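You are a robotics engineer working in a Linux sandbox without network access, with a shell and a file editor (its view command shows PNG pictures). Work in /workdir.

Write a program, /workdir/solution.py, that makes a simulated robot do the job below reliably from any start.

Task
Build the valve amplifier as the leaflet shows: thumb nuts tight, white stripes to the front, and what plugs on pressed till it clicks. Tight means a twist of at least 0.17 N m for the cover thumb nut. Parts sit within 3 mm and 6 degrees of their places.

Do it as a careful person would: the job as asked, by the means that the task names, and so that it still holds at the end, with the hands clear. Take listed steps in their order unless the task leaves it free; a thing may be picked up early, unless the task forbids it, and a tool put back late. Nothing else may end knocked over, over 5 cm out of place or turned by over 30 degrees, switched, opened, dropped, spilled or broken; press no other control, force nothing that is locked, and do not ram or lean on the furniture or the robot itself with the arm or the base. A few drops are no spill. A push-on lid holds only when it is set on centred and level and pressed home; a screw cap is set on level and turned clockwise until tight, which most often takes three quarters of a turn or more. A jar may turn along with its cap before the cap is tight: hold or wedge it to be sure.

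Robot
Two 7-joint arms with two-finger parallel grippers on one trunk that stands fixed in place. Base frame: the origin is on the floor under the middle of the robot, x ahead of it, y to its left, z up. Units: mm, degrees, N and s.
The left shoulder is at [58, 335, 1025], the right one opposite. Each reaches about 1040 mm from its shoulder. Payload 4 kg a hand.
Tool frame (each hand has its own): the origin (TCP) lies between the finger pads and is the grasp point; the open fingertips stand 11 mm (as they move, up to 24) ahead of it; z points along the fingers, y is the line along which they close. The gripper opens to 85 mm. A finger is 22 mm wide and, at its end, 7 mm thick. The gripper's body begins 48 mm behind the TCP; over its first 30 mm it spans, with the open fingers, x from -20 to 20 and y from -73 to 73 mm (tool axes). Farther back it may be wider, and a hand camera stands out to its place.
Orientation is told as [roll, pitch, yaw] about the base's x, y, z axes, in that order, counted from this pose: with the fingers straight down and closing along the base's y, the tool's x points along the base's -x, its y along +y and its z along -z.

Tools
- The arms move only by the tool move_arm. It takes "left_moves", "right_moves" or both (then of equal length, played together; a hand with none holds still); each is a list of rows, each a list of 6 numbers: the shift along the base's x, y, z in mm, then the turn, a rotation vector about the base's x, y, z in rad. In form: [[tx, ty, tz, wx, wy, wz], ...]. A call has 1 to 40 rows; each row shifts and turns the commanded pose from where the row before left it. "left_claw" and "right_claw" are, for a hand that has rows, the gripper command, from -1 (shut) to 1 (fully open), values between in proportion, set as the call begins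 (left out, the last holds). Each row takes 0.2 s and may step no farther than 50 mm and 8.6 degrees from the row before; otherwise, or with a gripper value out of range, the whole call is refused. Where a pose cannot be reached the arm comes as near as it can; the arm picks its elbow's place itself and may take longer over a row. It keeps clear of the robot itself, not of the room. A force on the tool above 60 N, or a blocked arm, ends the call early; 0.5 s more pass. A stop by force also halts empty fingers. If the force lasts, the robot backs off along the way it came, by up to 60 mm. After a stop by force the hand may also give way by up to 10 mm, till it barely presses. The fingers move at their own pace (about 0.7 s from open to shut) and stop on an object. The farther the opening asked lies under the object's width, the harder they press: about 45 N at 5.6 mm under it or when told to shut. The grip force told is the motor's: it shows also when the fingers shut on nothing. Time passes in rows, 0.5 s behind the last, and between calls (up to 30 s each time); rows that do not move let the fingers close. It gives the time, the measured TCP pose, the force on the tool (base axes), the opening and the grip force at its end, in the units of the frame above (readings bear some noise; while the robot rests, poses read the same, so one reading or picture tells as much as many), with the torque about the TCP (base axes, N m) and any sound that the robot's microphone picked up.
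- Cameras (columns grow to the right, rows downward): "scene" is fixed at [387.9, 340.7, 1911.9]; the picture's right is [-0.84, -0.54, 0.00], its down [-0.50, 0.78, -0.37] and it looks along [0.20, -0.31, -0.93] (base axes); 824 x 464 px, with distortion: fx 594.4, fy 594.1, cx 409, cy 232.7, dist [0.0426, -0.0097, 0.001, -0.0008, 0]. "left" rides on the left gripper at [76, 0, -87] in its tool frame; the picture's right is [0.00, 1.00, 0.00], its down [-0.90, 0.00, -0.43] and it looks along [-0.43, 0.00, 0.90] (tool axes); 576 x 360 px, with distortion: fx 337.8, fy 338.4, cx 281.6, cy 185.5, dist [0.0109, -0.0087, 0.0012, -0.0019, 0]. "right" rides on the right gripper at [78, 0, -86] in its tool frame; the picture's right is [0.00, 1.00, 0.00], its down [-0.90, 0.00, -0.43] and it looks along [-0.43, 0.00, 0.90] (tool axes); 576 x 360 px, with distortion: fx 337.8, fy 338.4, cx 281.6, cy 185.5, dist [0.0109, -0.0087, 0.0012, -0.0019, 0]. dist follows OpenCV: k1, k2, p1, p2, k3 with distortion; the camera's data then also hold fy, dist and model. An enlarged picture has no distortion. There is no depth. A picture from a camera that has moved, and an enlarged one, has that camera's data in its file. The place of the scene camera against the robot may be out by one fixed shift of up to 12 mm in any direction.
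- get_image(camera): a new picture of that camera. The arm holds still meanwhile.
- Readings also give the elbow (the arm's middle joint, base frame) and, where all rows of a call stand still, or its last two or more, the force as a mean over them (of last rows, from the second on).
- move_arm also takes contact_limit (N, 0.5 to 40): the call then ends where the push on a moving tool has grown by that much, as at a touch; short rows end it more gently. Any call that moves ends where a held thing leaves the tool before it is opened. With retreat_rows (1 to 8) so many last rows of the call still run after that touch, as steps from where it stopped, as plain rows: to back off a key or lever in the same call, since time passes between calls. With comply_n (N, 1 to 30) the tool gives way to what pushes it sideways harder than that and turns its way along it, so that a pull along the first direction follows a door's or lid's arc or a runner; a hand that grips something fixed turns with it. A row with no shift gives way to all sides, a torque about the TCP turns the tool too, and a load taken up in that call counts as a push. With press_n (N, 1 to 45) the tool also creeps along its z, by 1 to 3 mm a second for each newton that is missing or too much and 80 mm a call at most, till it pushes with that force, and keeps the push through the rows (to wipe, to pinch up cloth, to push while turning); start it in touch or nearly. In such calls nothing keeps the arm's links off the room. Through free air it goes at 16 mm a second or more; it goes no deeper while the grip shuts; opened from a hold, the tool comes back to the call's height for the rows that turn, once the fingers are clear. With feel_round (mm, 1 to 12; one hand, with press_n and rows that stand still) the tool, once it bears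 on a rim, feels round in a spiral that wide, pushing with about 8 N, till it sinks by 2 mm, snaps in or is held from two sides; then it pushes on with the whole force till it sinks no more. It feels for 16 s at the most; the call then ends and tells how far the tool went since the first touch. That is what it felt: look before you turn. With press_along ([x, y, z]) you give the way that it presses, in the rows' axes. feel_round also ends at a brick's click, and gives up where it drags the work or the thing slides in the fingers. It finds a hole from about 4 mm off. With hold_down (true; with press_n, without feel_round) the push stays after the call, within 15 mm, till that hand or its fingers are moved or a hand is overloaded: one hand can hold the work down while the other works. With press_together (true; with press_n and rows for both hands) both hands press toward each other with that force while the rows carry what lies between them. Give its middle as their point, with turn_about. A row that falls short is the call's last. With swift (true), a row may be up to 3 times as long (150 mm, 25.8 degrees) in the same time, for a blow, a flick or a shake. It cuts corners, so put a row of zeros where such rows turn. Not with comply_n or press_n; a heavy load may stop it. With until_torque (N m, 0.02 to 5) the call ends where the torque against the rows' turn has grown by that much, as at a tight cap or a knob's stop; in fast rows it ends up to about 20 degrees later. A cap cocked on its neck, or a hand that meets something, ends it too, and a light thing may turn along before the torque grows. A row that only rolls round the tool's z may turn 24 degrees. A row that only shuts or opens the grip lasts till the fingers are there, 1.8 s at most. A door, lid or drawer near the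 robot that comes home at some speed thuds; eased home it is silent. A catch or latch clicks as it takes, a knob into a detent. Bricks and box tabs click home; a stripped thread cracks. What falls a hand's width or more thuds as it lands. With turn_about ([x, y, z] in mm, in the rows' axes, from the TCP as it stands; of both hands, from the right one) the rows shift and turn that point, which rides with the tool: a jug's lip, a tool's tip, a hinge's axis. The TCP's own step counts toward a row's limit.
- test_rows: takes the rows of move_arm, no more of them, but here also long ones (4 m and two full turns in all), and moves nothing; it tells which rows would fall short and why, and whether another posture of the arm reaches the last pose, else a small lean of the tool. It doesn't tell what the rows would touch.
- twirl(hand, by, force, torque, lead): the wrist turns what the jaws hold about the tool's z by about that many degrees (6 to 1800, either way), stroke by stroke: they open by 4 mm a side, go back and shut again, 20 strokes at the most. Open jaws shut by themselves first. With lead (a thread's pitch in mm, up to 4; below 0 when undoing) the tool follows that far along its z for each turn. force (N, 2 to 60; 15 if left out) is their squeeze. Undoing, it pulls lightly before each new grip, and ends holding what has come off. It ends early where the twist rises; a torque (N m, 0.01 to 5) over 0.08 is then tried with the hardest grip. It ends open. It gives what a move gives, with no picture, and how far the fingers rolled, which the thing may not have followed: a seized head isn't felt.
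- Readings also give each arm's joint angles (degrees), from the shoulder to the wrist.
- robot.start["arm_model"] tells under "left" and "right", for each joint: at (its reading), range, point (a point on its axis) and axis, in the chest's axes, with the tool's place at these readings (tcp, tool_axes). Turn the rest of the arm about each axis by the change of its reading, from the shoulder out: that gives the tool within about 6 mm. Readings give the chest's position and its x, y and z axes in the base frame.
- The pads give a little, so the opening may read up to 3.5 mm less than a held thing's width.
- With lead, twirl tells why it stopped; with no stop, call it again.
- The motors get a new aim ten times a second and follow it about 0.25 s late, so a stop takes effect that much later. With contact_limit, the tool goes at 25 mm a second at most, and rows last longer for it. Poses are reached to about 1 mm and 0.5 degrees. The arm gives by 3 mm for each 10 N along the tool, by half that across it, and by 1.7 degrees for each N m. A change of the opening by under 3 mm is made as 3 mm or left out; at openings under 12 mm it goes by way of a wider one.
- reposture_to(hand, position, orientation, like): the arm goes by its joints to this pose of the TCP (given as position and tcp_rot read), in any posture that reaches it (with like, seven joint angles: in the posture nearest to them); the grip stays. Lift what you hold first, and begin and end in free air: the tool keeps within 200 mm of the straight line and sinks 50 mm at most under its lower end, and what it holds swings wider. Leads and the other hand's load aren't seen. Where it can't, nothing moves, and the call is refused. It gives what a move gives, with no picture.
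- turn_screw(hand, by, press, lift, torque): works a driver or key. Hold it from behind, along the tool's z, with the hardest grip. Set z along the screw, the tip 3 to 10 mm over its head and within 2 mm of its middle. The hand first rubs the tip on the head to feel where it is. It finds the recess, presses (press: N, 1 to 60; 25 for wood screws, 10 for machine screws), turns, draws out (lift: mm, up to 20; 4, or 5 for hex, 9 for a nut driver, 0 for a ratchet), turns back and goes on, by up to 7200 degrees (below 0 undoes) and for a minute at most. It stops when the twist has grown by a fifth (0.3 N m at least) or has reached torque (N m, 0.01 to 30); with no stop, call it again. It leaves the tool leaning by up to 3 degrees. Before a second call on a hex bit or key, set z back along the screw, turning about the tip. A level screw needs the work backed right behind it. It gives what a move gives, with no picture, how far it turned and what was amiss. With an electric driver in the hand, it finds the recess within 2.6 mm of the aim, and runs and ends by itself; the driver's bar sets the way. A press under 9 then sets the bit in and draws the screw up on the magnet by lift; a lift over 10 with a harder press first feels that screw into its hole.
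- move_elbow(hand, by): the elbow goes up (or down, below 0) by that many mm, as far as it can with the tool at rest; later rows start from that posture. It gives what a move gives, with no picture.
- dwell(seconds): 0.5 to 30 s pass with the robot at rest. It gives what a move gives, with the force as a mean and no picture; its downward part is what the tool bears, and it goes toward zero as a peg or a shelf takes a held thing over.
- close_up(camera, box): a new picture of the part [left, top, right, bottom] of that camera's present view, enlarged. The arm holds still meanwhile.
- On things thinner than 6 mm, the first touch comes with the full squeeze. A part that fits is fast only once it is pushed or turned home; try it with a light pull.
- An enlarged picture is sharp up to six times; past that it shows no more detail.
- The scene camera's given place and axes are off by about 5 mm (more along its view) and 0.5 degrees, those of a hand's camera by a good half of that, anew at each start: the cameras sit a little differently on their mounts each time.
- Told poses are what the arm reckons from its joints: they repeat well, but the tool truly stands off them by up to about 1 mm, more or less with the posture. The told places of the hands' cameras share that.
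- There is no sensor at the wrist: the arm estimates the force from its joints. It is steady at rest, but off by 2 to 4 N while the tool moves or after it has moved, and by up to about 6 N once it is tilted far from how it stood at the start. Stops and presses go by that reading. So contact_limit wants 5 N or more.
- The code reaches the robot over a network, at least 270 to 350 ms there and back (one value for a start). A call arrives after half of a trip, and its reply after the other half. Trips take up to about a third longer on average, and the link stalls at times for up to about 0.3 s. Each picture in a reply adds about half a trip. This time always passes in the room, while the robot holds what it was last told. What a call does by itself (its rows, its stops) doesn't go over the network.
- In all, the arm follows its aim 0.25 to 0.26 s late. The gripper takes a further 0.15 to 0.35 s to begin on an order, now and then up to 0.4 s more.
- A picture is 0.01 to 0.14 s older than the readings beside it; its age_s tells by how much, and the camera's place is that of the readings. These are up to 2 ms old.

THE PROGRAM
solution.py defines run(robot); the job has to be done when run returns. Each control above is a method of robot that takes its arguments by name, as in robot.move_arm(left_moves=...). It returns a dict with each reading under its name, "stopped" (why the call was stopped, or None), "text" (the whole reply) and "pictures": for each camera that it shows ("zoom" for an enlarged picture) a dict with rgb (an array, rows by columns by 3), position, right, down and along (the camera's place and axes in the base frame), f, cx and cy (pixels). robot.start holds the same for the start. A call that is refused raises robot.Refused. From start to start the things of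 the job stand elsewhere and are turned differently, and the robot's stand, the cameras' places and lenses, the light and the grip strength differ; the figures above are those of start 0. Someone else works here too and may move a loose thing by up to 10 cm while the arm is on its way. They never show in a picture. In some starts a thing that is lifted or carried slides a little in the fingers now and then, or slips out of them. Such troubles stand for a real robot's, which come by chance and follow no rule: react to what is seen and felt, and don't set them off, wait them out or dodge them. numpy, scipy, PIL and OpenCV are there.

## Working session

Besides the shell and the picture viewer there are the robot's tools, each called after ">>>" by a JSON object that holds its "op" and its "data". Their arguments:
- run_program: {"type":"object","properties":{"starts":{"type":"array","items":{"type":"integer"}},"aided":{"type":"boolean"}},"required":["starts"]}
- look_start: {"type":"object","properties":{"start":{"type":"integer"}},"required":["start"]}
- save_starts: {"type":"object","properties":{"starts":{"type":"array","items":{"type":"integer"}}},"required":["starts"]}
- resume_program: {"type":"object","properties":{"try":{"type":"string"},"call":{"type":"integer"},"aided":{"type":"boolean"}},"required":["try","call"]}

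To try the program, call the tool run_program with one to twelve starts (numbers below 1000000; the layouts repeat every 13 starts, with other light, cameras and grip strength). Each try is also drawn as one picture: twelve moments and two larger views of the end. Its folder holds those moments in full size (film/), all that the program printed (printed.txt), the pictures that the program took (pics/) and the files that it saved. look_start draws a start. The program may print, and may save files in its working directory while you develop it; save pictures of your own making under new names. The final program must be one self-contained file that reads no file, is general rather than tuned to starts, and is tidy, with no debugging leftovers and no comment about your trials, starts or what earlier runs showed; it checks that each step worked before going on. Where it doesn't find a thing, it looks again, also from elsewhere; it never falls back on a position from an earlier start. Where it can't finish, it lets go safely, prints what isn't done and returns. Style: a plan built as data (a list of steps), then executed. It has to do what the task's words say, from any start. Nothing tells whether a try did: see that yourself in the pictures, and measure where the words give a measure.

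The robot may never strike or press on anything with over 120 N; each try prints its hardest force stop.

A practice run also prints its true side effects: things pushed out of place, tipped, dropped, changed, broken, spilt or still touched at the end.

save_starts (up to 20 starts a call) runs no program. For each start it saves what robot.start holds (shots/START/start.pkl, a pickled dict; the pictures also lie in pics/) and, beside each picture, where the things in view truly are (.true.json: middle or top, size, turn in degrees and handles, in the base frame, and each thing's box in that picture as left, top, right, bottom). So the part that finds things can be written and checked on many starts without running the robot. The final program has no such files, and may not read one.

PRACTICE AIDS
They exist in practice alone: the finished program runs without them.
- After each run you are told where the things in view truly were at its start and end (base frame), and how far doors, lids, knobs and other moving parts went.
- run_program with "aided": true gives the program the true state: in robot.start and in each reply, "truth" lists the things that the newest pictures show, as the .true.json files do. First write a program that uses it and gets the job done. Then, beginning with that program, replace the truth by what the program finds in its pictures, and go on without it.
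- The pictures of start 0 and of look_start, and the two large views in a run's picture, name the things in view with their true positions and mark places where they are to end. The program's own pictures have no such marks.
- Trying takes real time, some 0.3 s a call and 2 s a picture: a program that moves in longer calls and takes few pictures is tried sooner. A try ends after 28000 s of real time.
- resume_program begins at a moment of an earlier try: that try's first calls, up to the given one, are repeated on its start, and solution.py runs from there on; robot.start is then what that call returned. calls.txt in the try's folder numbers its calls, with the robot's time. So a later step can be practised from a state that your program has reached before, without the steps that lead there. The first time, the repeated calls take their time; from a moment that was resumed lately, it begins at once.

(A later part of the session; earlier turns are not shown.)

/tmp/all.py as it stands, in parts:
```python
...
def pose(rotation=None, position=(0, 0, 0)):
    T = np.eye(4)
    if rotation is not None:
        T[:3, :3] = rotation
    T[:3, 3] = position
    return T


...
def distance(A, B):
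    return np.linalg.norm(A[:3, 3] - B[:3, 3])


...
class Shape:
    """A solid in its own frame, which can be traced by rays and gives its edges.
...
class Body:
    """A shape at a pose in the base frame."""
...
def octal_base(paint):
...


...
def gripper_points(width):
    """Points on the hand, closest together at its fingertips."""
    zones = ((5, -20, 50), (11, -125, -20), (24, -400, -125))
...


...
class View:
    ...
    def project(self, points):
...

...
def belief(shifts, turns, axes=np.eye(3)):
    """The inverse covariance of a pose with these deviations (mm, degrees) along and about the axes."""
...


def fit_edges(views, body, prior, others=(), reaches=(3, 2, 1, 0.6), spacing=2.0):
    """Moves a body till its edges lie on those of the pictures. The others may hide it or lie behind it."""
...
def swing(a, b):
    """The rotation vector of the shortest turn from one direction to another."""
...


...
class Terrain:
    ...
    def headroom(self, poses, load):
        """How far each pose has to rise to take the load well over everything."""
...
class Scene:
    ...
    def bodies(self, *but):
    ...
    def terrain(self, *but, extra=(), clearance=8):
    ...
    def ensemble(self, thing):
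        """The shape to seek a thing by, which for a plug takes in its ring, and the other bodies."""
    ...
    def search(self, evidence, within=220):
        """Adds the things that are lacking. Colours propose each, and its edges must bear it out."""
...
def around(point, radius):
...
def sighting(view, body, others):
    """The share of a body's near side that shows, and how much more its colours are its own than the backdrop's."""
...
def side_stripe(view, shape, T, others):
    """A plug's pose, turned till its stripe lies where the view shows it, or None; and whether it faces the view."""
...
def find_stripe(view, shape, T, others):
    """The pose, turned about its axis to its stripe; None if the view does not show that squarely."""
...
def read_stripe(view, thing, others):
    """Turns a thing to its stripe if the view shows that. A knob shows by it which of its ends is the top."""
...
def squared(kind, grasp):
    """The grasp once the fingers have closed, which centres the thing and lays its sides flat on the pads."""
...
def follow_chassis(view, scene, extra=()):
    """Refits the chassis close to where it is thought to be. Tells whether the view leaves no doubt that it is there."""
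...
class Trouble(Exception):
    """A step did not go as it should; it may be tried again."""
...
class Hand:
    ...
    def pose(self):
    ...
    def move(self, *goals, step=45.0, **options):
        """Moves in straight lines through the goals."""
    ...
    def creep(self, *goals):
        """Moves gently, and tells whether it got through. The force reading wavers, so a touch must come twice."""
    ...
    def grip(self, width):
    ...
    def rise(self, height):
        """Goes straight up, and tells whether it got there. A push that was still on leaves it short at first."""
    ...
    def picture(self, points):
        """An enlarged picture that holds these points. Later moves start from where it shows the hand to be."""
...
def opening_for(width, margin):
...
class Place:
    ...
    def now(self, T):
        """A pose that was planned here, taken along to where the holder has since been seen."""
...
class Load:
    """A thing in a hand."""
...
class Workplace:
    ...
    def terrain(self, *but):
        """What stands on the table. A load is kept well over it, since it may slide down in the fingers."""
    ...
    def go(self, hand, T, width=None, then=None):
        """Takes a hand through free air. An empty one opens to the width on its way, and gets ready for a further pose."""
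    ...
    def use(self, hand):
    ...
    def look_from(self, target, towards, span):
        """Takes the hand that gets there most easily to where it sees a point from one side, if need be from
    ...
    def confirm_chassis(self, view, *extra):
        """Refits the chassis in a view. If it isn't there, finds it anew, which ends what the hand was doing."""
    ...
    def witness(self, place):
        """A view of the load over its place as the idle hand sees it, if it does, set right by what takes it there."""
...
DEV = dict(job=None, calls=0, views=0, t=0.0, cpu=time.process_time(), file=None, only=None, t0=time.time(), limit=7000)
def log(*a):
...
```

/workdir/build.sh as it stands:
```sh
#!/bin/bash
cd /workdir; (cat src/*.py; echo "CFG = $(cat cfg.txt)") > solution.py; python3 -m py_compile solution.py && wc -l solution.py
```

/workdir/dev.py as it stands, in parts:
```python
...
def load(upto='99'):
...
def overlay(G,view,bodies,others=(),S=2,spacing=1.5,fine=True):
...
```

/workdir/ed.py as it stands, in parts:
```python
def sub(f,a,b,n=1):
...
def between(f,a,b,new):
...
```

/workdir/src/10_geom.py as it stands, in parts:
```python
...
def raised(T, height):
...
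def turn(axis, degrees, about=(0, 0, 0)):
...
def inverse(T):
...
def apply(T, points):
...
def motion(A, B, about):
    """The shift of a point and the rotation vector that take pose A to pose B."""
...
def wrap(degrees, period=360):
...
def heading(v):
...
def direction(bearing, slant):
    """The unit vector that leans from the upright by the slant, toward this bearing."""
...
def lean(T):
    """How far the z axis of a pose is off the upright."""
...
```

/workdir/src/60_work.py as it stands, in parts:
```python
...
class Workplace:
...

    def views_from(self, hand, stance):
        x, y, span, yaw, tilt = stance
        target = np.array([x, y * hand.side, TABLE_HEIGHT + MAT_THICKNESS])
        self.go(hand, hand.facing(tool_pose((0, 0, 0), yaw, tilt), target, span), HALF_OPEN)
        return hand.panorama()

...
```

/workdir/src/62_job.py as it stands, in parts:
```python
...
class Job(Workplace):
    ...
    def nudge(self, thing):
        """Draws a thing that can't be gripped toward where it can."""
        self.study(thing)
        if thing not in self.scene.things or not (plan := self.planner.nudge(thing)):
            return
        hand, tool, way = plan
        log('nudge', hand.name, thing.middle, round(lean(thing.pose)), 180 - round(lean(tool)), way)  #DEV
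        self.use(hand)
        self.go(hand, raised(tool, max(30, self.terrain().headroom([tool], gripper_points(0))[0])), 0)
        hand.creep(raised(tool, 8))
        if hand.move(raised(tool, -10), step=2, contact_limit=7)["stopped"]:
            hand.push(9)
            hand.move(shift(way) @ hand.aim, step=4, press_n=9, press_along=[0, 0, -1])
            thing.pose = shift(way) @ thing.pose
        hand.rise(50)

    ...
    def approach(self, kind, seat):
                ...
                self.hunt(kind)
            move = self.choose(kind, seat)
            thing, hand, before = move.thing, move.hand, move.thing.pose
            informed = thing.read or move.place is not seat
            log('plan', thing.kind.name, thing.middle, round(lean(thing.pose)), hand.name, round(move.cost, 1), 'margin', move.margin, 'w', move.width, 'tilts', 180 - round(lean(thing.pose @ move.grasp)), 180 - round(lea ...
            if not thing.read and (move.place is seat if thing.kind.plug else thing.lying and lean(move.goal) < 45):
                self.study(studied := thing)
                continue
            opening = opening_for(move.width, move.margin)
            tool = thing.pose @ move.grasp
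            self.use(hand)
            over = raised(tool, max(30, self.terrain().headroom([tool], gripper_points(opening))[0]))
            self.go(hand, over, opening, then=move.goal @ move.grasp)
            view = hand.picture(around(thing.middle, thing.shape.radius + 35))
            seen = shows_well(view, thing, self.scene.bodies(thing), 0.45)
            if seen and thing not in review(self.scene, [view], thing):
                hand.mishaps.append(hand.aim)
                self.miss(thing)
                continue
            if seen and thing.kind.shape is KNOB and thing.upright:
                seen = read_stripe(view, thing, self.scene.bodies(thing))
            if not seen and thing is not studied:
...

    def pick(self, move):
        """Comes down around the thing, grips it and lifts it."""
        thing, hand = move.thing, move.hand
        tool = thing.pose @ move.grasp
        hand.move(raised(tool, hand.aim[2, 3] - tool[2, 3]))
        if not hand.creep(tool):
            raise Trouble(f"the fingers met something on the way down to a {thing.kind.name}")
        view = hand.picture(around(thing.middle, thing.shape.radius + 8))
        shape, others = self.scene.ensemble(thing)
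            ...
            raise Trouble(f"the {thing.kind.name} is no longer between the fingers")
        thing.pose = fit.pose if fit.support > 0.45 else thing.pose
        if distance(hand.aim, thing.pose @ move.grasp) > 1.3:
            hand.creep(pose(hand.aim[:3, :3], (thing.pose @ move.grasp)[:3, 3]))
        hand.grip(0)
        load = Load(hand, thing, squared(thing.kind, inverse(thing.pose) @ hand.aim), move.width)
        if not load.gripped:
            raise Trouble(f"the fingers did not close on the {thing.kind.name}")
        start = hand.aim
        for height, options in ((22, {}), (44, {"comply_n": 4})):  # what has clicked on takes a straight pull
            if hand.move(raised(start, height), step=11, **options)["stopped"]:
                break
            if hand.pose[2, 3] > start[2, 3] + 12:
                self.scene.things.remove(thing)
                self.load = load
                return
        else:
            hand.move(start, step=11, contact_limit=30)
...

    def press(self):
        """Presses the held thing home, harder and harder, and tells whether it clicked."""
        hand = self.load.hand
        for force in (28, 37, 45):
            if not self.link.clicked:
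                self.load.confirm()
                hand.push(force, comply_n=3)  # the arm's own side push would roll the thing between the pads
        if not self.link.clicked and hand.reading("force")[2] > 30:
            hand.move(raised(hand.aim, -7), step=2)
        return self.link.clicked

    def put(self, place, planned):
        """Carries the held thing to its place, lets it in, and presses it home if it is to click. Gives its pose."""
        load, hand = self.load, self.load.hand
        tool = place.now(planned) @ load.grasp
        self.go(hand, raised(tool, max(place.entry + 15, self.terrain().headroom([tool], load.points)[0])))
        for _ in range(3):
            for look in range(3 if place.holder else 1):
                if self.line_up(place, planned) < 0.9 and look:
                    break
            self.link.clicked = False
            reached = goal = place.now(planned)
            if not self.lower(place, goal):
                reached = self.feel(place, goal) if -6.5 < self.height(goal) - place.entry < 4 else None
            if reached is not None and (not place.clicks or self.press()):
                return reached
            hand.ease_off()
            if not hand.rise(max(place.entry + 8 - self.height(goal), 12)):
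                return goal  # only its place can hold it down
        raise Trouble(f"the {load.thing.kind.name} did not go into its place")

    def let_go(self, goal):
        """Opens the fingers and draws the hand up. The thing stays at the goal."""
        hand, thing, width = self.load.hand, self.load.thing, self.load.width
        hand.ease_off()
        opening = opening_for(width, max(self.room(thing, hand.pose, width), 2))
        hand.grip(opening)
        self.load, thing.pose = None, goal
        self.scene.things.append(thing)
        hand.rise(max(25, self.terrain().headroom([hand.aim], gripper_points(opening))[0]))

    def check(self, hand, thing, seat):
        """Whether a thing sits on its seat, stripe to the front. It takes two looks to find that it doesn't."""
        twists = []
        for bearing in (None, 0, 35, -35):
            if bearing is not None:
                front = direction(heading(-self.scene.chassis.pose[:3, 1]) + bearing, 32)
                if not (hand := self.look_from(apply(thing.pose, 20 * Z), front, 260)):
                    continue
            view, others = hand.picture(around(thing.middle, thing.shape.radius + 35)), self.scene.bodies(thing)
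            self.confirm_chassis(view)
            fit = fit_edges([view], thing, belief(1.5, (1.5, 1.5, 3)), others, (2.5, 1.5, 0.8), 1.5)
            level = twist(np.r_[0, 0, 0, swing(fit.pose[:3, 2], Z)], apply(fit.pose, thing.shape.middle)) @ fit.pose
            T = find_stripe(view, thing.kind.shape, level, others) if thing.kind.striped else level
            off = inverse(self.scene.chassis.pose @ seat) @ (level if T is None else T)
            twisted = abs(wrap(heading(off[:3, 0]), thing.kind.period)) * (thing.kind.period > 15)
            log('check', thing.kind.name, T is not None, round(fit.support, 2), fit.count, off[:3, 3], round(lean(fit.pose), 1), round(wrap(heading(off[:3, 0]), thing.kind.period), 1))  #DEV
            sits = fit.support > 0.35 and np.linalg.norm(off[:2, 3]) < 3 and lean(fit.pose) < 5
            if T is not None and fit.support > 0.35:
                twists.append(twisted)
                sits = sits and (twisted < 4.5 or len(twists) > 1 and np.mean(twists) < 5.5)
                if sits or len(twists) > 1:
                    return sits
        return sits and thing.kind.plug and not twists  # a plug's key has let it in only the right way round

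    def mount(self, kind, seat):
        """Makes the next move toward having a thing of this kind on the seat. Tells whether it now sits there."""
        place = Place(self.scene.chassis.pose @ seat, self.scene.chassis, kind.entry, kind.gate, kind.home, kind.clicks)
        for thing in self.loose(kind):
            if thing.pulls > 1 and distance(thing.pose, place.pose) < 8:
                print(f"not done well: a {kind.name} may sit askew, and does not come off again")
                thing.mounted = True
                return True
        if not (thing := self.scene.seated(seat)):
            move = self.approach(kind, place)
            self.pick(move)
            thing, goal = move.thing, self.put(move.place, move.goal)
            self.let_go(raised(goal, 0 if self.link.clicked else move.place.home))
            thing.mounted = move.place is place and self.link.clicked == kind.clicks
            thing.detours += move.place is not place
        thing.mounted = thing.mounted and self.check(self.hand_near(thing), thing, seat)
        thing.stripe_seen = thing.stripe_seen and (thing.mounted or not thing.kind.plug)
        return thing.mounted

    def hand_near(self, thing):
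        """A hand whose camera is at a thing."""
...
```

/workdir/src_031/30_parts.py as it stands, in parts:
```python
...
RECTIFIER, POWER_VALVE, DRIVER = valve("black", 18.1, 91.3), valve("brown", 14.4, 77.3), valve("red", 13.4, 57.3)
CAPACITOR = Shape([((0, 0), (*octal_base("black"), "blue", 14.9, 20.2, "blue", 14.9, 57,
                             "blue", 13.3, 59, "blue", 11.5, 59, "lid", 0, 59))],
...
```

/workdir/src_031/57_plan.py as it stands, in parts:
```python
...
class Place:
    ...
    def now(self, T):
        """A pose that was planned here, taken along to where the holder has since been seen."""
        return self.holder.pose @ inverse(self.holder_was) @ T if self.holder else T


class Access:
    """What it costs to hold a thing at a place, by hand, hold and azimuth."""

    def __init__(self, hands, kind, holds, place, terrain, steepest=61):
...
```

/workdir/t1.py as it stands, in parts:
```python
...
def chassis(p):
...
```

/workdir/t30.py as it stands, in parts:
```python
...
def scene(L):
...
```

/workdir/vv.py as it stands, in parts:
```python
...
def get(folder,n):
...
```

```bash
cd /workdir && python3 - <<'E'
import pickle
d=pickle.load(open('runs/031_start170/v/91.pkl','rb'))
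for t in d['truth']: print({k:v for k,v in t.items() if k in('name','centre','size','yaw','top')})
E
OMP_NUM_THREADS=1 python3 vv.py runs/031_start170 91 79; cat src/53_find.py | sed -n 150,330p
```

```text
{'name': 'amplifier chassis', 'centre': [700.0, -20.0, 816.0], 'size': [324.0, 214.0, 111.0], 'yaw': -90.0}
{'name': 'transformer cover', 'centre': [762.0, 98.0, 835.0], 'size': [56.0, 56.0, 49.0], 'yaw': -90.0}
{'name': 'transformer cover', 'centre': [763.0, -138.0, 835.0], 'size': [56.0, 56.0, 49.0], 'yaw': -90.0}
{'name': 'rectifier valve', 'centre': [735.0, 335.0, 815.0], 'size': [36.0, 36.0, 103.0], 'yaw': -65.0}
{'name': 'power valve', 'centre': [575.0, 265.0, 808.0], 'size': [31.0, 31.0, 89.0], 'yaw': -120.0}
{'name': 'power valve', 'centre': [655.0, 335.0, 808.0], 'size': [31.0, 31.0, 89.0], 'yaw': -80.0}
{'name': 'power valve', 'centre': [655.0, 195.0, 808.0], 'size': [31.0, 31.0, 89.0], 'yaw': -50.0}
{'name': 'power valve', 'centre': [735.0, 265.0, 808.0], 'size': [31.0, 31.0, 89.0], 'yaw': -105.0}
{'name': 'driver valve', 'centre': [575.0, 195.0, 798.0], 'size': [31.0, 31.0, 69.0], 'yaw': -125.0}
{'name': 'driver valve', 'centre': [655.0, 265.0, 798.0], 'size': [31.0, 31.0, 69.0], 'yaw': -70.0}
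{'name': 'filter capacitor', 'centre': [762.0, -72.0, 847.0], 'size': [31.0, 31.0, 71.0], 'yaw': -83.0}
{'name': 'filter capacitor', 'centre': [762.0, 32.0, 847.0], 'size': [31.0, 31.0, 71.0], 'yaw': -91.0}
{'name': 'cover thumb nut', 'centre': [762.0, 98.0, 867.0], 'size': [24.0, 24.0, 14.0], 'yaw': -171.0}
{'name': 'cover thumb nut', 'centre': [762.0, -138.0, 867.0], 'size': [24.0, 24.0, 14.0], 'yaw': -120.0}
{'name': 'fuse carrier', 'centre': [762.0, -20.0, 831.0], 'size': [18.0, 18.0, 34.0], 'yaw': -155.0}
{'name': 'pointer knob', 'centre': [539.0, -320.0, 770.0], 'size': [26.0, 26.0, 19.0], 'yaw': -92.0}
    crowd = cv2.GaussianBlur(votes.astype(np.float32), (0, 0), 70 / CELL)
    middle = np.r_[MAP_PLACES.reshape(-1, 2)[crowd.argmax()], height]
    poses = np.array([offset @ shift(middle) @ turn(Z, yaw) for offset in lattice((45, 45, 0), 15)
                      for yaw in range(0, 180, 6)])
    start = poses[total_gain(evidence, CHASSIS, poses, 22).argmax()]
    views, options = [one.view for one in evidence], []
    for T in (start, start @ turn(Z, 180)):
        T = climb(evidence, Body(CHASSIS, T), 9, [(8, 0, 3, 0), (4, 4, 1.5, 0), (2, 2, 0.7, 0)])
        chassis = Body(CHASSIS, fit_chassis(views, T))
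        fits = [fit_alone(view, chassis) for view in views]
        options.append((sum(fit.count * (fit.support - 0.5) for fit in fits), chassis))
    log('chassis merits', [round(o[0]) for o in options])  #DEV
    merit, chassis = max(options, key=lambda option: option[0])
    return chassis if merit > 50 else None


def camera_turns(groups, chassis):
    """For each group of views, the turn of its camera about the fingers with which all agree on the chassis."""
    size = 6 + 3 * len(groups)
    normal, right = np.eye(size) / np.radians(0.3) ** 2, np.zeros(size)
    normal[:6, :6] = belief(20, (0.03, 0.03, 5))
    for number, views in enumerate(groups):
        for view in views:
            fit = fit_alone(view, chassis)
            if fit.support > 0.5 and fit.count > 60:
                R, J = view.pose[:3, :3], np.eye(6, size)
                lever = chassis.middle - view.hands[0].pose[:3, 3]
                J[:, 6 + 3 * number:9 + 3 * number] = -np.vstack([np.cross(R.T, lever).T, R])
                weight = np.linalg.inv(np.linalg.inv(fit.information + belief(20, 5)) + np.linalg.inv(belief(0.7, 0.1)))
                normal += J.T @ weight @ J
                right += J.T @ weight @ motion(chassis.pose, fit.pose, chassis.middle)
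    return np.linalg.solve(normal, right)[6:].reshape(-1, 3)


def best_span(coordinates, scores):
    """The stretch of a coordinate over which the scores add up to most, and that sum."""
    order = np.argsort(coordinates)
    sums = np.cumsum(scores[order])
    end = np.argmax(sums - np.minimum.accumulate(sums))
    begin = np.argmin(sums[:end + 1])
    return coordinates[order[[begin, end]]], sums[end] - sums[begin]


def find_mat(evidence, table):
    """The mat as a body, and the map of where bare table or mat shows."""
    (mat, wood), shown = seen_as(evidence, ("mat", "table"), table + MAT_THICKNESS)
    votes = np.sum(shown * (np.maximum(mat, wood) > 2) * np.clip(mat - wood, -2, 1), 0)[::2, ::2]
    places, votes, options = MAP_PLACES[::2, ::2][votes != 0], votes[votes != 0], []
    for yaw in range(-10, 11):
        along = places @ turn(Z, yaw)[:2, :2]
        spans = np.array([[-np.inf, np.inf], np.median(along[votes > 0, 1]) + np.array([-250, 250])])
        for k in (0, 1, 0):
            within = (spans[1 - k, 0] <= along[:, 1 - k]) & (along[:, 1 - k] <= spans[1 - k, 1])
            spans[k], total = best_span(along[within, k], votes[within])
        options.append((total, yaw, spans))
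    _, yaw, spans = max(options, key=lambda option: option[0])
    spans[0, 0] = max(spans[0, 0], spans[0, 1] - MAT_DEPTH)  # the floor may look like more of the mat
    slab = Shape(boxes=[((*spans[:, 0] - [0, 2], 0), (*spans[:, 1] + [2, 0], MAT_THICKNESS), "bore", "mat")])
    return Body(slab, shift(0, 0, table) @ turn(Z, yaw)), opened(np.any(shown & (wood > np.maximum(mat, 2)), 0), 4)


@dataclass(eq=False)
class Thing(Body):
    """A loose or mounted thing. Its shape has no stripe, so that only a reading of the stripe turns it about its axis."""
    kind: Kind = None
    mounted: bool = False
    stripe_seen: bool = False
    detours: int = 0  # how often it has been set down short of its seat
    pulls: int = 0  # how many pulls it has withstood

    @property
    def upright(self):
        return lean(self.pose) < 35

    @property
    def lying(self):
        return 35 <= lean(self.pose) < 145

    @property
    def read(self):
        return self.stripe_seen or not self.kind.striped

    @property
    def overturned(self):
        """Its pose if its ends were the other way round."""
        return self.pose @ turn(X, 180, self.shape.middle)

    def lies_like(self, other):
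        return np.linalg.norm(self.middle - other.middle) < 4 and self.pose[:3, 2] @ other.pose[:3, 2] > 0.99


class Scene:
    """What is known of the table and of all that stands on it."""

    def __init__(self, evidence, chassis):
        self.chassis, self.things = chassis, []
        table = chassis.pose[2, 3] - PLATE_HEIGHT - MAT_THICKNESS
        self.mat, wood = find_mat(evidence, table)
        self.table = Body(Shape(boxes=[((0, -1000, -20), (1500, 1000, 0), "table", "table")]), shift(0, 0, table))
        spots = apply(inverse(self.mat.pose), np.dstack([MAP_PLACES, np.zeros(MAP_SIZE)]))
        self.off_mat = np.maximum(self.mat.shape.low - spots, spots - self.mat.shape.high)[..., :2].max(-1)
        self.ground = (table + MAT_THICKNESS * (self.off_mat < 1)).astype(np.float32)
        patches, _ = ndimage.label(opened(~wood & (self.off_mat > 0), 36))
        self.foreign = (patches > 0) & (np.bincount(patches.ravel())[patches] > (150 / CELL) ** 2)  # clutter or floor
        behind = (spots[..., 0] > self.mat.shape.high[0] + 8) & ~wood
        self.foreign = ndimage.binary_dilation(self.foreign, iterations=40, mask=self.foreign | behind)
        clutter = self.foreign & (MAP_PLACES[..., 0] > self.mat.middle[0])
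        self.leeway = np.where(self.off_mat > 0, CELL * ndimage.distance_transform_edt(~clutter), np.inf)
        self.barrier = self.ground + np.minimum(2 * CELL * ndimage.distance_transform_edt(clutter), 250).astype(np.float32)
        beside = (self.off_mat < 190) & (MAP_PLACES[..., 0] > self.mat.middle[0] + self.mat.shape.low[0] - self.mat.shape.middle[0])
        self.vacant = (self.off_mat < 25) | (beside & wood & (self.leeway > 30))  # where things may be set down
        self.range = self.off_mat + 1000 * ndimage.binary_erosion(self.foreign, disc(12))  # how far out things lie

    def bodies(self, *but):
        return [self.chassis, self.mat, self.table, *(thing for thing in self.things if thing not in but)]

    def terrain(self, *but, extra=(), clearance=8):
        things = [thing for thing in self.things if thing not in but]
        return Terrain(self.barrier, [self.chassis, *extra, *things], clearance)

    def move_chassis(self, T):
        """Takes the chassis to be at this pose, with all that is on it."""
        moved = T @ inverse(self.chassis.pose)
        for body in [self.chassis, *(thing for thing in self.things if thing.mounted)]:
            body.pose = moved @ body.pose

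    def built(self):
        """The chassis as one body with the parts that have clicked onto it, and all other bodies."""
        riders = {thing: seat for kind in KINDS.values() if kind.clicks for seat in kind.seats if (thing := self.seated(seat))}
        shape = stacked(CHASSIS, *((thing.shape, tuple(seat[:3, 3])) for thing, seat in riders.items()))
        return Body(shape, self.chassis.pose), self.bodies(*riders)[1:]

    def seated(self, seat):
        """The thing that is mounted on a seat of the chassis, or None."""
        return next((thing for thing in self.things if thing.mounted and distance(thing.pose, self.chassis.pose @ seat) < 15), None)

    def floor(self, points):
        """The height of the table, the mat or the chassis' plate under these points."""
        on_plate = np.all(np.abs(apply(inverse(self.chassis.pose), points)[..., :2]) < CHASSIS.high[:2], -1)
        return np.where(on_plate, self.chassis.pose[2, 3], self.ground[cells(points)])

    def settled(self, thing):
        """The thing's pose if it rests on level ground, else the pose that it has; and how far to trust it."""
        axis = thing.pose[:3, 2]
        rest = Z * np.sign(axis[2]) if abs(axis[2]) > 0.7 else unit(axis * [1, 1, 0])
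        T = twist(np.r_[0, 0, 0, swing(axis, rest)], thing.middle) @ thing.pose
        points = apply(T, thing.kind.shape.hull(4))
        in_ring = thing.kind.plug and thing.upright
        foot = T[2, 3] - RING_HEIGHT if in_ring else points[:, 2].min()
        contact = points[points[:, 2] < points[:, 2].min() + 3.5]
        heights = self.floor(np.vstack([contact + 4 * way for way in (X, Y, -X, -Y)]))
        rough = heights.max() > self.ground.max() + 1 or np.ptp(heights) > 1 or (foot - heights[0] > 7 and not in_ring)
        if rough or (thing.kind.shape is COVER and rest[2] == 0):
            return thing.pose, belief(4, (7, 7, 12))
        tilt = 0.4 if rest[2] else 2.5
        return shift(0, 0, heights[0] - foot) @ T, belief((4, 4, 0.5), (tilt, tilt, 12))

    def in_ring(self, thing):
        return thing.kind.plug and thing.upright and thing.pose[2, 3] < self.ground[cells(thing.pose[:3, 3])] + 2 * RING_HEIGHT

    def ensemble(self, thing):
        """The shape to seek a thing by, which for a plug takes in its ring, and the other bodies."""
        if not self.in_ring(thing):
            return thing.shape, self.bodies(thing)
        rings = [ring for ring in self.things if ring.shape is RING and distance(ring.pose, thing.pose) < 25]
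        return stacked(thing.shape, (RING, (0, 0, -RING_HEIGHT))), self.bodies(thing, *rings)

    def fit(self, thing, views, reach=4.5, extra=()):
        """The fit of a thing that lies within this reach of where it is thought to be."""
        (T, prior), (shape, others) = self.settled(thing), self.ensemble(thing)
        T = slide_to_edges(views, Body(shape, T), lattice((reach, reach, 0), 1.5), [*others, *extra])
        return fit_edges(views, Body(shape, T), prior, [*others, *extra], (2.5, 1.5, 0.8))

    def seeds(self, evidence, within):
        """Spots at which the views see something that they don't explain."""
        places = np.dstack([MAP_PLACES, self.ground])[::2, ::2]
        places[..., 2] = self.floor(places) + 8
        votes = np.zeros(places.shape[:2], np.float32)
        for one in evidence:
            index, inside = one.locate(places.astype(np.float32))
            strange = (one.odds.max(0) - one.believed > 1.5)[index]
```

View /workdir/view/vv.png

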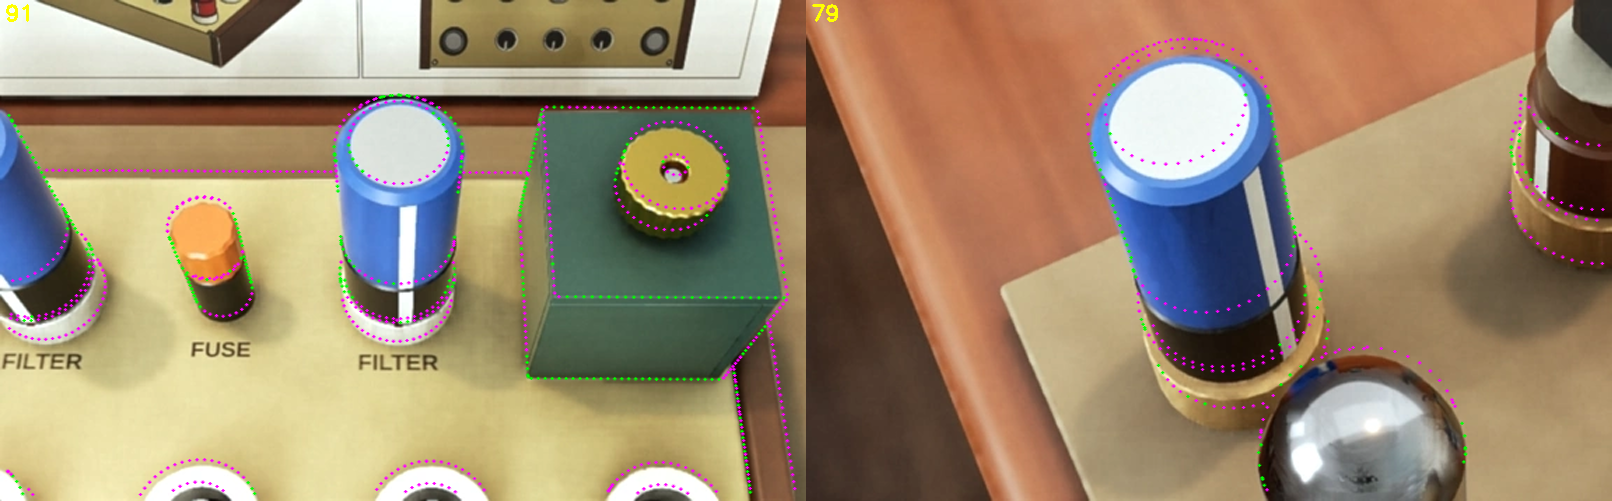

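```bash
cd /workdir && cat > t92.py <<'E'
from vv import *
ims=[]
for folder,n in (('runs/031_start170',91),('runs/027_start149',117)):
    v,S,held,d=get(folder,n)
    follow_chassis(v,S)
    t=min((t for t in S.things if t.kind.name=='capacitor'),key=lambda t:np.linalg.norm(v.project(t.middle)-v.size/2))
    seat=min((S.chassis.pose@s for s in t.kind.seats),key=lambda s:distance(s,t.pose)); t.pose=seat
    p=v.project(t.middle).astype(int)
    im=dev.overlay(G,v,[t,S.chassis],S.bodies(),S=4,spacing=2.5)
    ims.append(im[max(0,4*p[1]-440):4*p[1]+460, 4*p[0]-300:4*p[0]+300])
h=min(i.shape[0] for i in ims); cv2.imwrite('view/vv.png',np.hstack([i[:h] for i in ims])[...,::-1])
E
OMP_NUM_THREADS=1 python3 t92.py
```

```text
(no output)
```

View /workdir/view/vv.png

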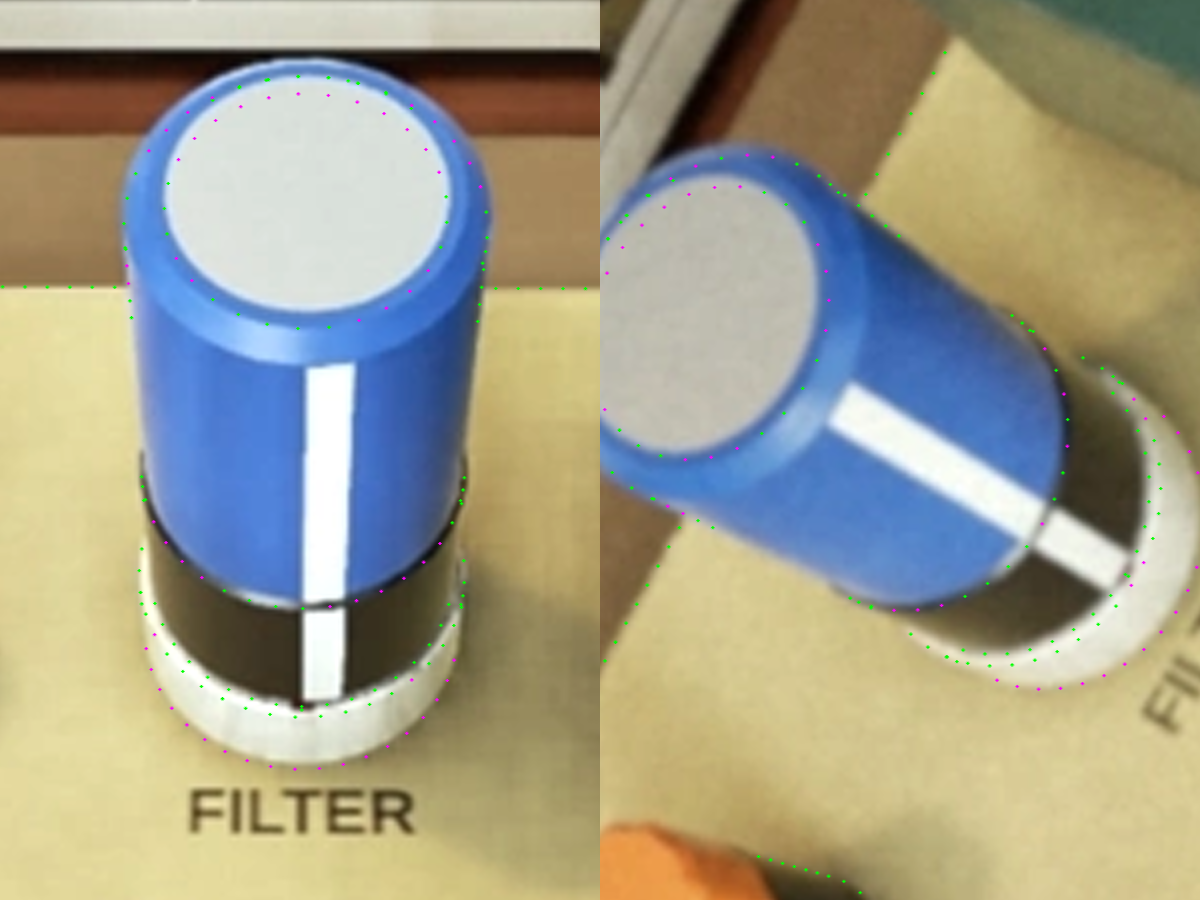

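```bash
cd /workdir && cat > t93.py <<'E'
from vv import *
import re,glob
data=[]
for f in sorted(glob.glob('runs/027*/log.txt')+glob.glob('runs/031*/log.txt'))[:10]:
    for l in open(f):
        m=re.search(r'v(\d+) \d+s\] check capacitor (True|False)',l)
        if m and len(data)<22:
            v,S,held,d=get(f[:-8],int(m[1]))
            t=min((t for t in S.things if t.kind.name=='capacitor'),key=lambda t:np.linalg.norm(v.project(t.middle)-v.size/2))
            t.mounted=False; follow_chassis(v,S)
            seat=min((S.chassis.pose@s for s in t.kind.seats),key=lambda s:distance(s,t.pose))
            data.append((v,seat,S.bodies(t)))
def score(top,ch,r,lid,R):
    sh=Shape([((0,0),(*octal_base("black"),"blue",R,20.2,"blue",R,top-ch,"blue",r,top,"blue",lid,top,"lid",0,top))])
    fits=[(fit_edges([v],Body(sh,T),belief((0.5,0.5,0.05),0.3),o,(1.5,0.8,0.5),2.0),T) for v,T,o in data[::2]]
    return round(np.mean([f.support for f,T in fits]),3)
for top in (59,60,60.5,61,61.5,62): print(top,score(top,2,13.3,11.5,14.9),score(top,3,13.3,11.5,14.9))
for r,lid,R in ((13,11.5,14.9),(13.3,11.2,14.9),(13.3,11.5,15.1),(12.8,11.3,15)): print(r,lid,R,score(61,2.5,r,lid,R))
E
OMP_NUM_THREADS=1 timeout 550 python3 t93.py
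```

```text
59 0.745 0.671
60 0.905 0.844
60.5 0.918 0.885
61 0.902 0.884
61.5 0.839 0.827
62 0.797 0.82
13 11.5 14.9 0.903
13.3 11.2 14.9 0.888
13.3 11.5 15.1 0.908
12.8 11.3 15 0.904
```

```bash
cd /workdir && python3 - <<'E'
from ed import *
between('30', 'CAPACITOR = Shape(', 'COVER = ', '''CAPACITOR = Shape([((0, 0), (*octal_base("black"), "blue", 15, 20.2, "blue", 15, 58.3,
                             "blue", 13.1, 60.4, "blue", 11.4, 60.4, "lid", 0, 60.4))],
                  marks=[((-2, -15.4, 1), (2, -15.3, 57), "stripe")])
''')
sub('60', '''    def views_from(self, hand, stance):''', '''    def hover(self, hand, tool, width, then=None):
        """Takes an empty hand, opened to the width, to just over a pose."""
        self.use(hand)
        self.go(hand, raised(tool, max(30, self.terrain().headroom([tool], gripper_points(width))[0])), width, then)

    def views_from(self, hand, stance):''')
sub('62', '''        self.use(hand)
        self.go(hand, raised(tool, max(30, self.terrain().headroom([tool], gripper_points(0))[0])), 0)
''', '''        self.hover(hand, tool, 0)
''')
between('62', '            opening = opening_for(move.width, move.margin)\n', '            view = hand.picture(around(thing.middle, thing.shape.radius + 35))', '''            self.hover(hand, thing.pose @ move.grasp, opening_for(move.width, move.margin), then=move.goal @ move.grasp)
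''')
between('62', '    def pick(self, move):', '        start = hand.aim\n', '''    def close_on(self, hand, thing, grasp, width):
        """Comes down around a thing and grips it. Gives it as a load."""
        tool = thing.pose @ grasp
        hand.move(raised(tool, hand.aim[2, 3] - tool[2, 3]))
        if not hand.creep(tool):
            raise Trouble(f"the fingers met something on the way down to a {thing.kind.name}")
        view = hand.picture(around(thing.middle, thing.shape.radius + 8))
        shape, others = self.scene.ensemble(thing)
        fit = fit_edges([view], Body(shape, thing.pose), belief((1.5, 1.5, 0.7), (1, 1, 2)), others, (2.5, 1.5, 0.8), 1.5)
        share, likeness = sighting(view, thing, self.scene.bodies(thing))
        log('at grasp', round(fit.support, 2), fit.count, round(likeness, 1), motion(thing.pose, fit.pose, thing.middle) * [1, 1, 1, 57, 57, 57], 'hand off', apply(inverse(fit.pose @ grasp), hand.aim[:3, 3]))  #DEV
        if share > 0.3 and fit.support < (0.3 if likeness > -0.5 else 0.6):
            raise Trouble(f"the {thing.kind.name} is no longer between the fingers")
        thing.pose = fit.pose if fit.support > 0.45 else thing.pose
        if distance(hand.aim, thing.pose @ grasp) > 1.3:
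            hand.creep(pose(hand.aim[:3, :3], (thing.pose @ grasp)[:3, 3]))
        hand.grip(0)
        load = Load(hand, thing, squared(thing.kind, inverse(thing.pose) @ hand.aim), width)
        if not load.gripped:
            raise Trouble(f"the fingers did not close on the {thing.kind.name}")
        return load

    def pick(self, move):
        """Grips the thing of a move and lifts it."""
        thing, hand = move.thing, move.hand
        load = self.close_on(hand, thing, move.grasp, move.width)
''')
sub('62', '''    def press(self):''', '''    def trued(self, place):
        """Whether the held thing, let in but not yet pressed, has its stripe to the front. It may have turned on its way.

        Unless a camera shows that a plug has, the hand lets go, looks at it from the front and grips it again."""
        load, hand, thing = self.load, self.load.hand, self.load.thing
        if self.link.clicked or not thing.kind.striped:
            return True
        thing.pose, others = hand.pose @ inverse(load.grasp), self.scene.bodies()
        view = hand.picture(around(thing.middle, thing.shape.radius + 8))
        if not thing.kind.plug:
            read_stripe(view, thing, others)
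            load.grasp = inverse(thing.pose) @ hand.aim
            log('trued knob', round(place.twist(thing.pose), 1))  #DEV
            return abs(place.twist(thing.pose)) < 3
        for view in [view, *self.witness(place)]:
            prior = belief((2, 2, 0.3), (1, 1, 0.1), view.pose[:3, :3])
            T, _ = side_stripe(view, thing.kind.shape, fit_edges([view], thing, prior, others, (1.5, 1, 0.6), 1.0).pose, others)
            log('trued', T is not None and round(place.twist(T), 1))  #DEV
            if T is not None and abs(place.twist(T)) < 2.5:
                return True
        tool, opening = hand.aim, self.let_go(thing.pose)
        straight = self.check(hand, thing, place, 3)
        self.hover(hand, tool, opening)
        load.grasp = self.close_on(hand, thing, inverse(thing.pose) @ tool, load.width).grasp
        self.scene.things.remove(thing)
        self.load = load
        return straight

    def press(self):''')
sub('62', "(not place.clicks or self.press())", "(not place.clicks or self.trued(place) and self.press())")
sub('62', '''        """Opens the fingers and draws the hand up. The thing stays at the goal."""''', '''        """Opens the fingers and draws the hand up. The thing stays at the goal. Gives the opening."""''')
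sub('62', '''        hand.rise(max(25, self.terrain().headroom([hand.aim], gripper_points(opening))[0]))
''', '''        hand.rise(max(25, self.terrain().headroom([hand.aim], gripper_points(opening))[0]))
        return opening
''')
between('62', '    def check(self, hand, thing, seat):', '    def mount(self', '''    def check(self, hand, thing, place, slack=4.5):
        """Whether a thing sits in its place, turned by less than the slack. It takes two looks to find that it doesn't."""
        twists = []
        for bearing in (None, 0, 35, -35):
            if bearing is not None:
                front = direction(heading(-self.scene.chassis.pose[:3, 1]) + bearing, 32)
                if not (hand := self.look_from(apply(thing.pose, 20 * Z), front, 260)):
                    continue
            view, others = hand.picture(around(thing.middle, thing.shape.radius + 35)), self.scene.bodies(thing)
            self.confirm_chassis(view)
            fit = fit_edges([view], thing, belief(1.5, (1.5, 1.5, 3)), others, (2.5, 1.5, 0.8), 1.5)
            level = twist(np.r_[0, 0, 0, swing(fit.pose[:3, 2], Z)], apply(fit.pose, thing.shape.middle)) @ fit.pose
            T = find_stripe(view, thing.kind.shape, level, others) if thing.kind.striped else level
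            off = np.linalg.norm((level - place.now(place.pose))[:2, 3])
            log('check', thing.kind.name, T is not None, round(fit.support, 2), fit.count, (level - place.now(place.pose))[:3, 3], round(lean(fit.pose), 1), T is not None and round(wrap(place.twist(T), thing.kind.period), 1))  #DEV
            sits = fit.support > 0.35 and off < 3 and lean(fit.pose) < 5
            if T is not None and fit.support > 0.35:
                twists.append(wrap(place.twist(T), thing.kind.period) * (thing.kind.period > 15))
                thing.pose = thing.pose @ turn(Z, thing.kind.striped * (np.mean(twists) - place.twist(thing.pose)))
                sits = sits and abs(np.mean(twists)) < slack + len(twists) - 1
                if sits or len(twists) > 1:
                    return sits
        return sits and thing.kind.plug and not twists  # a plug's key has let it in only the right way round

''')
sub('62', "self.check(self.hand_near(thing), thing, seat)", "self.check(self.hand_near(thing), thing, place)")
sub('57', '''        return self.holder.pose @ inverse(self.holder_was) @ T if self.holder else T
''', '''        return self.holder.pose @ inverse(self.holder_was) @ T if self.holder else T

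    def twist(self, T):
        """By how many degrees a pose is turned against this place."""
        return heading((inverse(self.now(self.pose)) @ T)[:3, 0])
''')
E
grep -n "return self.let_go" src/62_job.py; sed -n 20,98p src/10_geom.py
```

```text
356:            return self.let_go(hand.pose @ inverse(load.grasp))
358:            return self.let_go(self.put(*way))
def unit(v):
    v = np.asarray(v, float)
    return v / np.maximum(np.linalg.norm(v, axis=-1, keepdims=True), 1e-12)


def pose(rotation=None, position=(0, 0, 0)):
    T = np.eye(4)
    if rotation is not None:
        T[:3, :3] = rotation
    T[:3, 3] = position
    return T


def shift(*offset):
    return pose(None, offset[0] if len(offset) == 1 else offset)


def raised(T, height):
    return shift(height * Z) @ T


def turn(axis, degrees, about=(0, 0, 0)):
    R = cv2.Rodrigues(unit(axis) * np.radians(degrees))[0]
    return pose(R, about - R @ about)


def twist(step, about):
    """The motion of a shift step[:3] and a rotation vector step[3:] about a point."""
    R = cv2.Rodrigues(np.asarray(step[3:], float))[0]
    return pose(R, about - R @ about + step[:3])


def inverse(T):
    return np.linalg.inv(T)


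def apply(T, points):
    return np.asarray(points, float) @ T[:3, :3].T + T[:3, 3]


def carried(poses, points):
    """These points of a frame, at each of its poses."""
    poses = np.asarray(poses, np.float32)
    return points.astype(np.float32) @ poses[:, :3, :3].swapaxes(1, 2) + poses[:, None, :3, 3]


def rotvec(R):
    return Rotation.from_matrix(R).as_rotvec()


def motion(A, B, about):
    """The shift of a point and the rotation vector that take pose A to pose B."""
    moved = B @ inverse(A)
    return np.r_[apply(moved, about) - about, rotvec(moved[:3, :3])]


def angle_between(A, B):
    return np.degrees(np.linalg.norm(rotvec(A[:3, :3] @ B[:3, :3].T)))


def distance(A, B):
    return np.linalg.norm(A[:3, 3] - B[:3, 3])


def wrap(degrees, period=360):
    return (degrees + period / 2) % period - period / 2


def heading(v):
    return np.degrees(np.arctan2(v[1], v[0]))


def direction(bearing, slant):
    """The unit vector that leans from the upright by the slant, toward this bearing."""
    return (turn(Z, bearing) @ turn(Y, slant))[:3, 2]


def lean(T):
    """How far the z axis of a pose is off the upright."""
```

```bash
cd /workdir && ./build.sh && grep -h PRINT runs/031*/log.txt | grep -v "done:" | grep -v reposture | cut -c1-150; n=$(grep -n "left the tool" runs/031_start172/log.txt | head -1 | cut -d: -f1); sed -n "$((n-3)),$((n+90))p" runs/031_start172/log.txt | grep -vE "review False|chassis 0|  mv " | cut -c1-190
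```

```text
2779 solution.py
[303 v56 688s] PRINT   the left hand did not get through: stopped in row 6 (left hand): the held thing left the tool; the commanded pose is now the me
[403 v95 869s] PRINT   the capacitor did not come up
[414 v97 892s] PRINT   the capacitor did not come up
[416 v97 896s] PRINT not done well: a capacitor may sit askew, and does not come off again
[70 v29 166s] PRINT   the left hand did not get through: stopped in row 4 (left hand): the held thing left the tool; the commanded pose is now the mea
[212 v54 471s] PRINT   the thumb nut could not be made out
[256 v72 569s] PRINT   the thumb nut could not be made out
[935 v278 1812s] PRINT FAILED put on driver valve 2
[67 v29 161s] at grasp 0.68 68 4.9 [-0.5 -0.1  0.3 -0.4 -0.3 -0. ] hand off [-0.6  0.7 -0.2]
[70 v29 166s]   call move_arm {} stopped in row 4 (left hand): the held thing left the tool; the commanded pose is now the measured one [] [-0.9, 0.6, 0.4] 0.0 []
[70 v29 166s] 
[70 v29 166s] PRINT   the left hand did not get through: stopped in row 4 (left hand): the held thing left the tool; the commanded pose is now the measured one
[75 v30 176s] searched [('thumb nut', array([ 675., -162.,  767.]), 180)]
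[75 v30 176s] plan thumb nut [ 689.9 -253.1  767.3] 0 left 8.8 margin 9.0 w 25 tilts 30 30 to [761.6 148.  859.2] 0 True
[77 v31 180s] review True thumb nut 0 [ 689.9 -253.1  767.3] [-1.1  0.2  0.1] 0.82 45 5.0 4.8
[80 v32 184s] at grasp 0.94 67 4.8 [ 0.  -0.1  0.1  0.   0.  -0. ] hand off [ 0.2  0.2 -0.1]
[85 v34 190s] witness 0.8 327 [-0.3  0.2 -0.1]
[85 v34 190s] held 2 0.61 72 5.71 [[-0.1  0.  -0.3] [-0.  -0.1 -0. ]] 0.65 75 5.48 [[-0.6  0.3 -0.1] [-0.   2.5  0. ]]
[85 v34 190s] line up [ 0.5  0.7 33.7] 0.1 0.88
[88 v36 193s] witness 0.8 430 [-0.3  0.1 -0.4]
[88 v36 193s] held 2 0.69 79 5.92 [[-0.1  0.   0.7] [-0.1  0.  -0. ]] 0.63 77 5.76 [[-0.8  0.1  0.8] [-0.   5.8  0. ]]
[88 v36 193s] line up [ 0.2 -0.3 15.4] 0.2 0.4
[90 v36 198s] lowered 5.9
[93 v37 201s] check thumb nut True 0.93 68 [0.1 0.  7.6] 0.1 0.1
[93 v37 201s] PRINT done: put on thumb nut 1
[93 v37 201s] == done; next: tighten thumb nut 1 cpu 55 real 420
[93 v37 201s] strokes left 22 235.0294184657376 140
[101 v38 216s] stroke 135 0.1 0.12
[105 v38 226s] stroke 135 0.04 -0.01
[109 v38 235s] stroke 135 0.12 0.03
[113 v38 245s] stroke 135 0.07 -0.07
[117 v38 254s] stroke 135 0.01 -0.1
[121 v38 263s] stroke 135 0.22 0.03
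[125 v38 273s] stroke 135 0.13 -0.03
[129 v38 282s] stroke 135 0.08 -0.05
[133 v38 292s] stroke 135 0.13 -0.02
```

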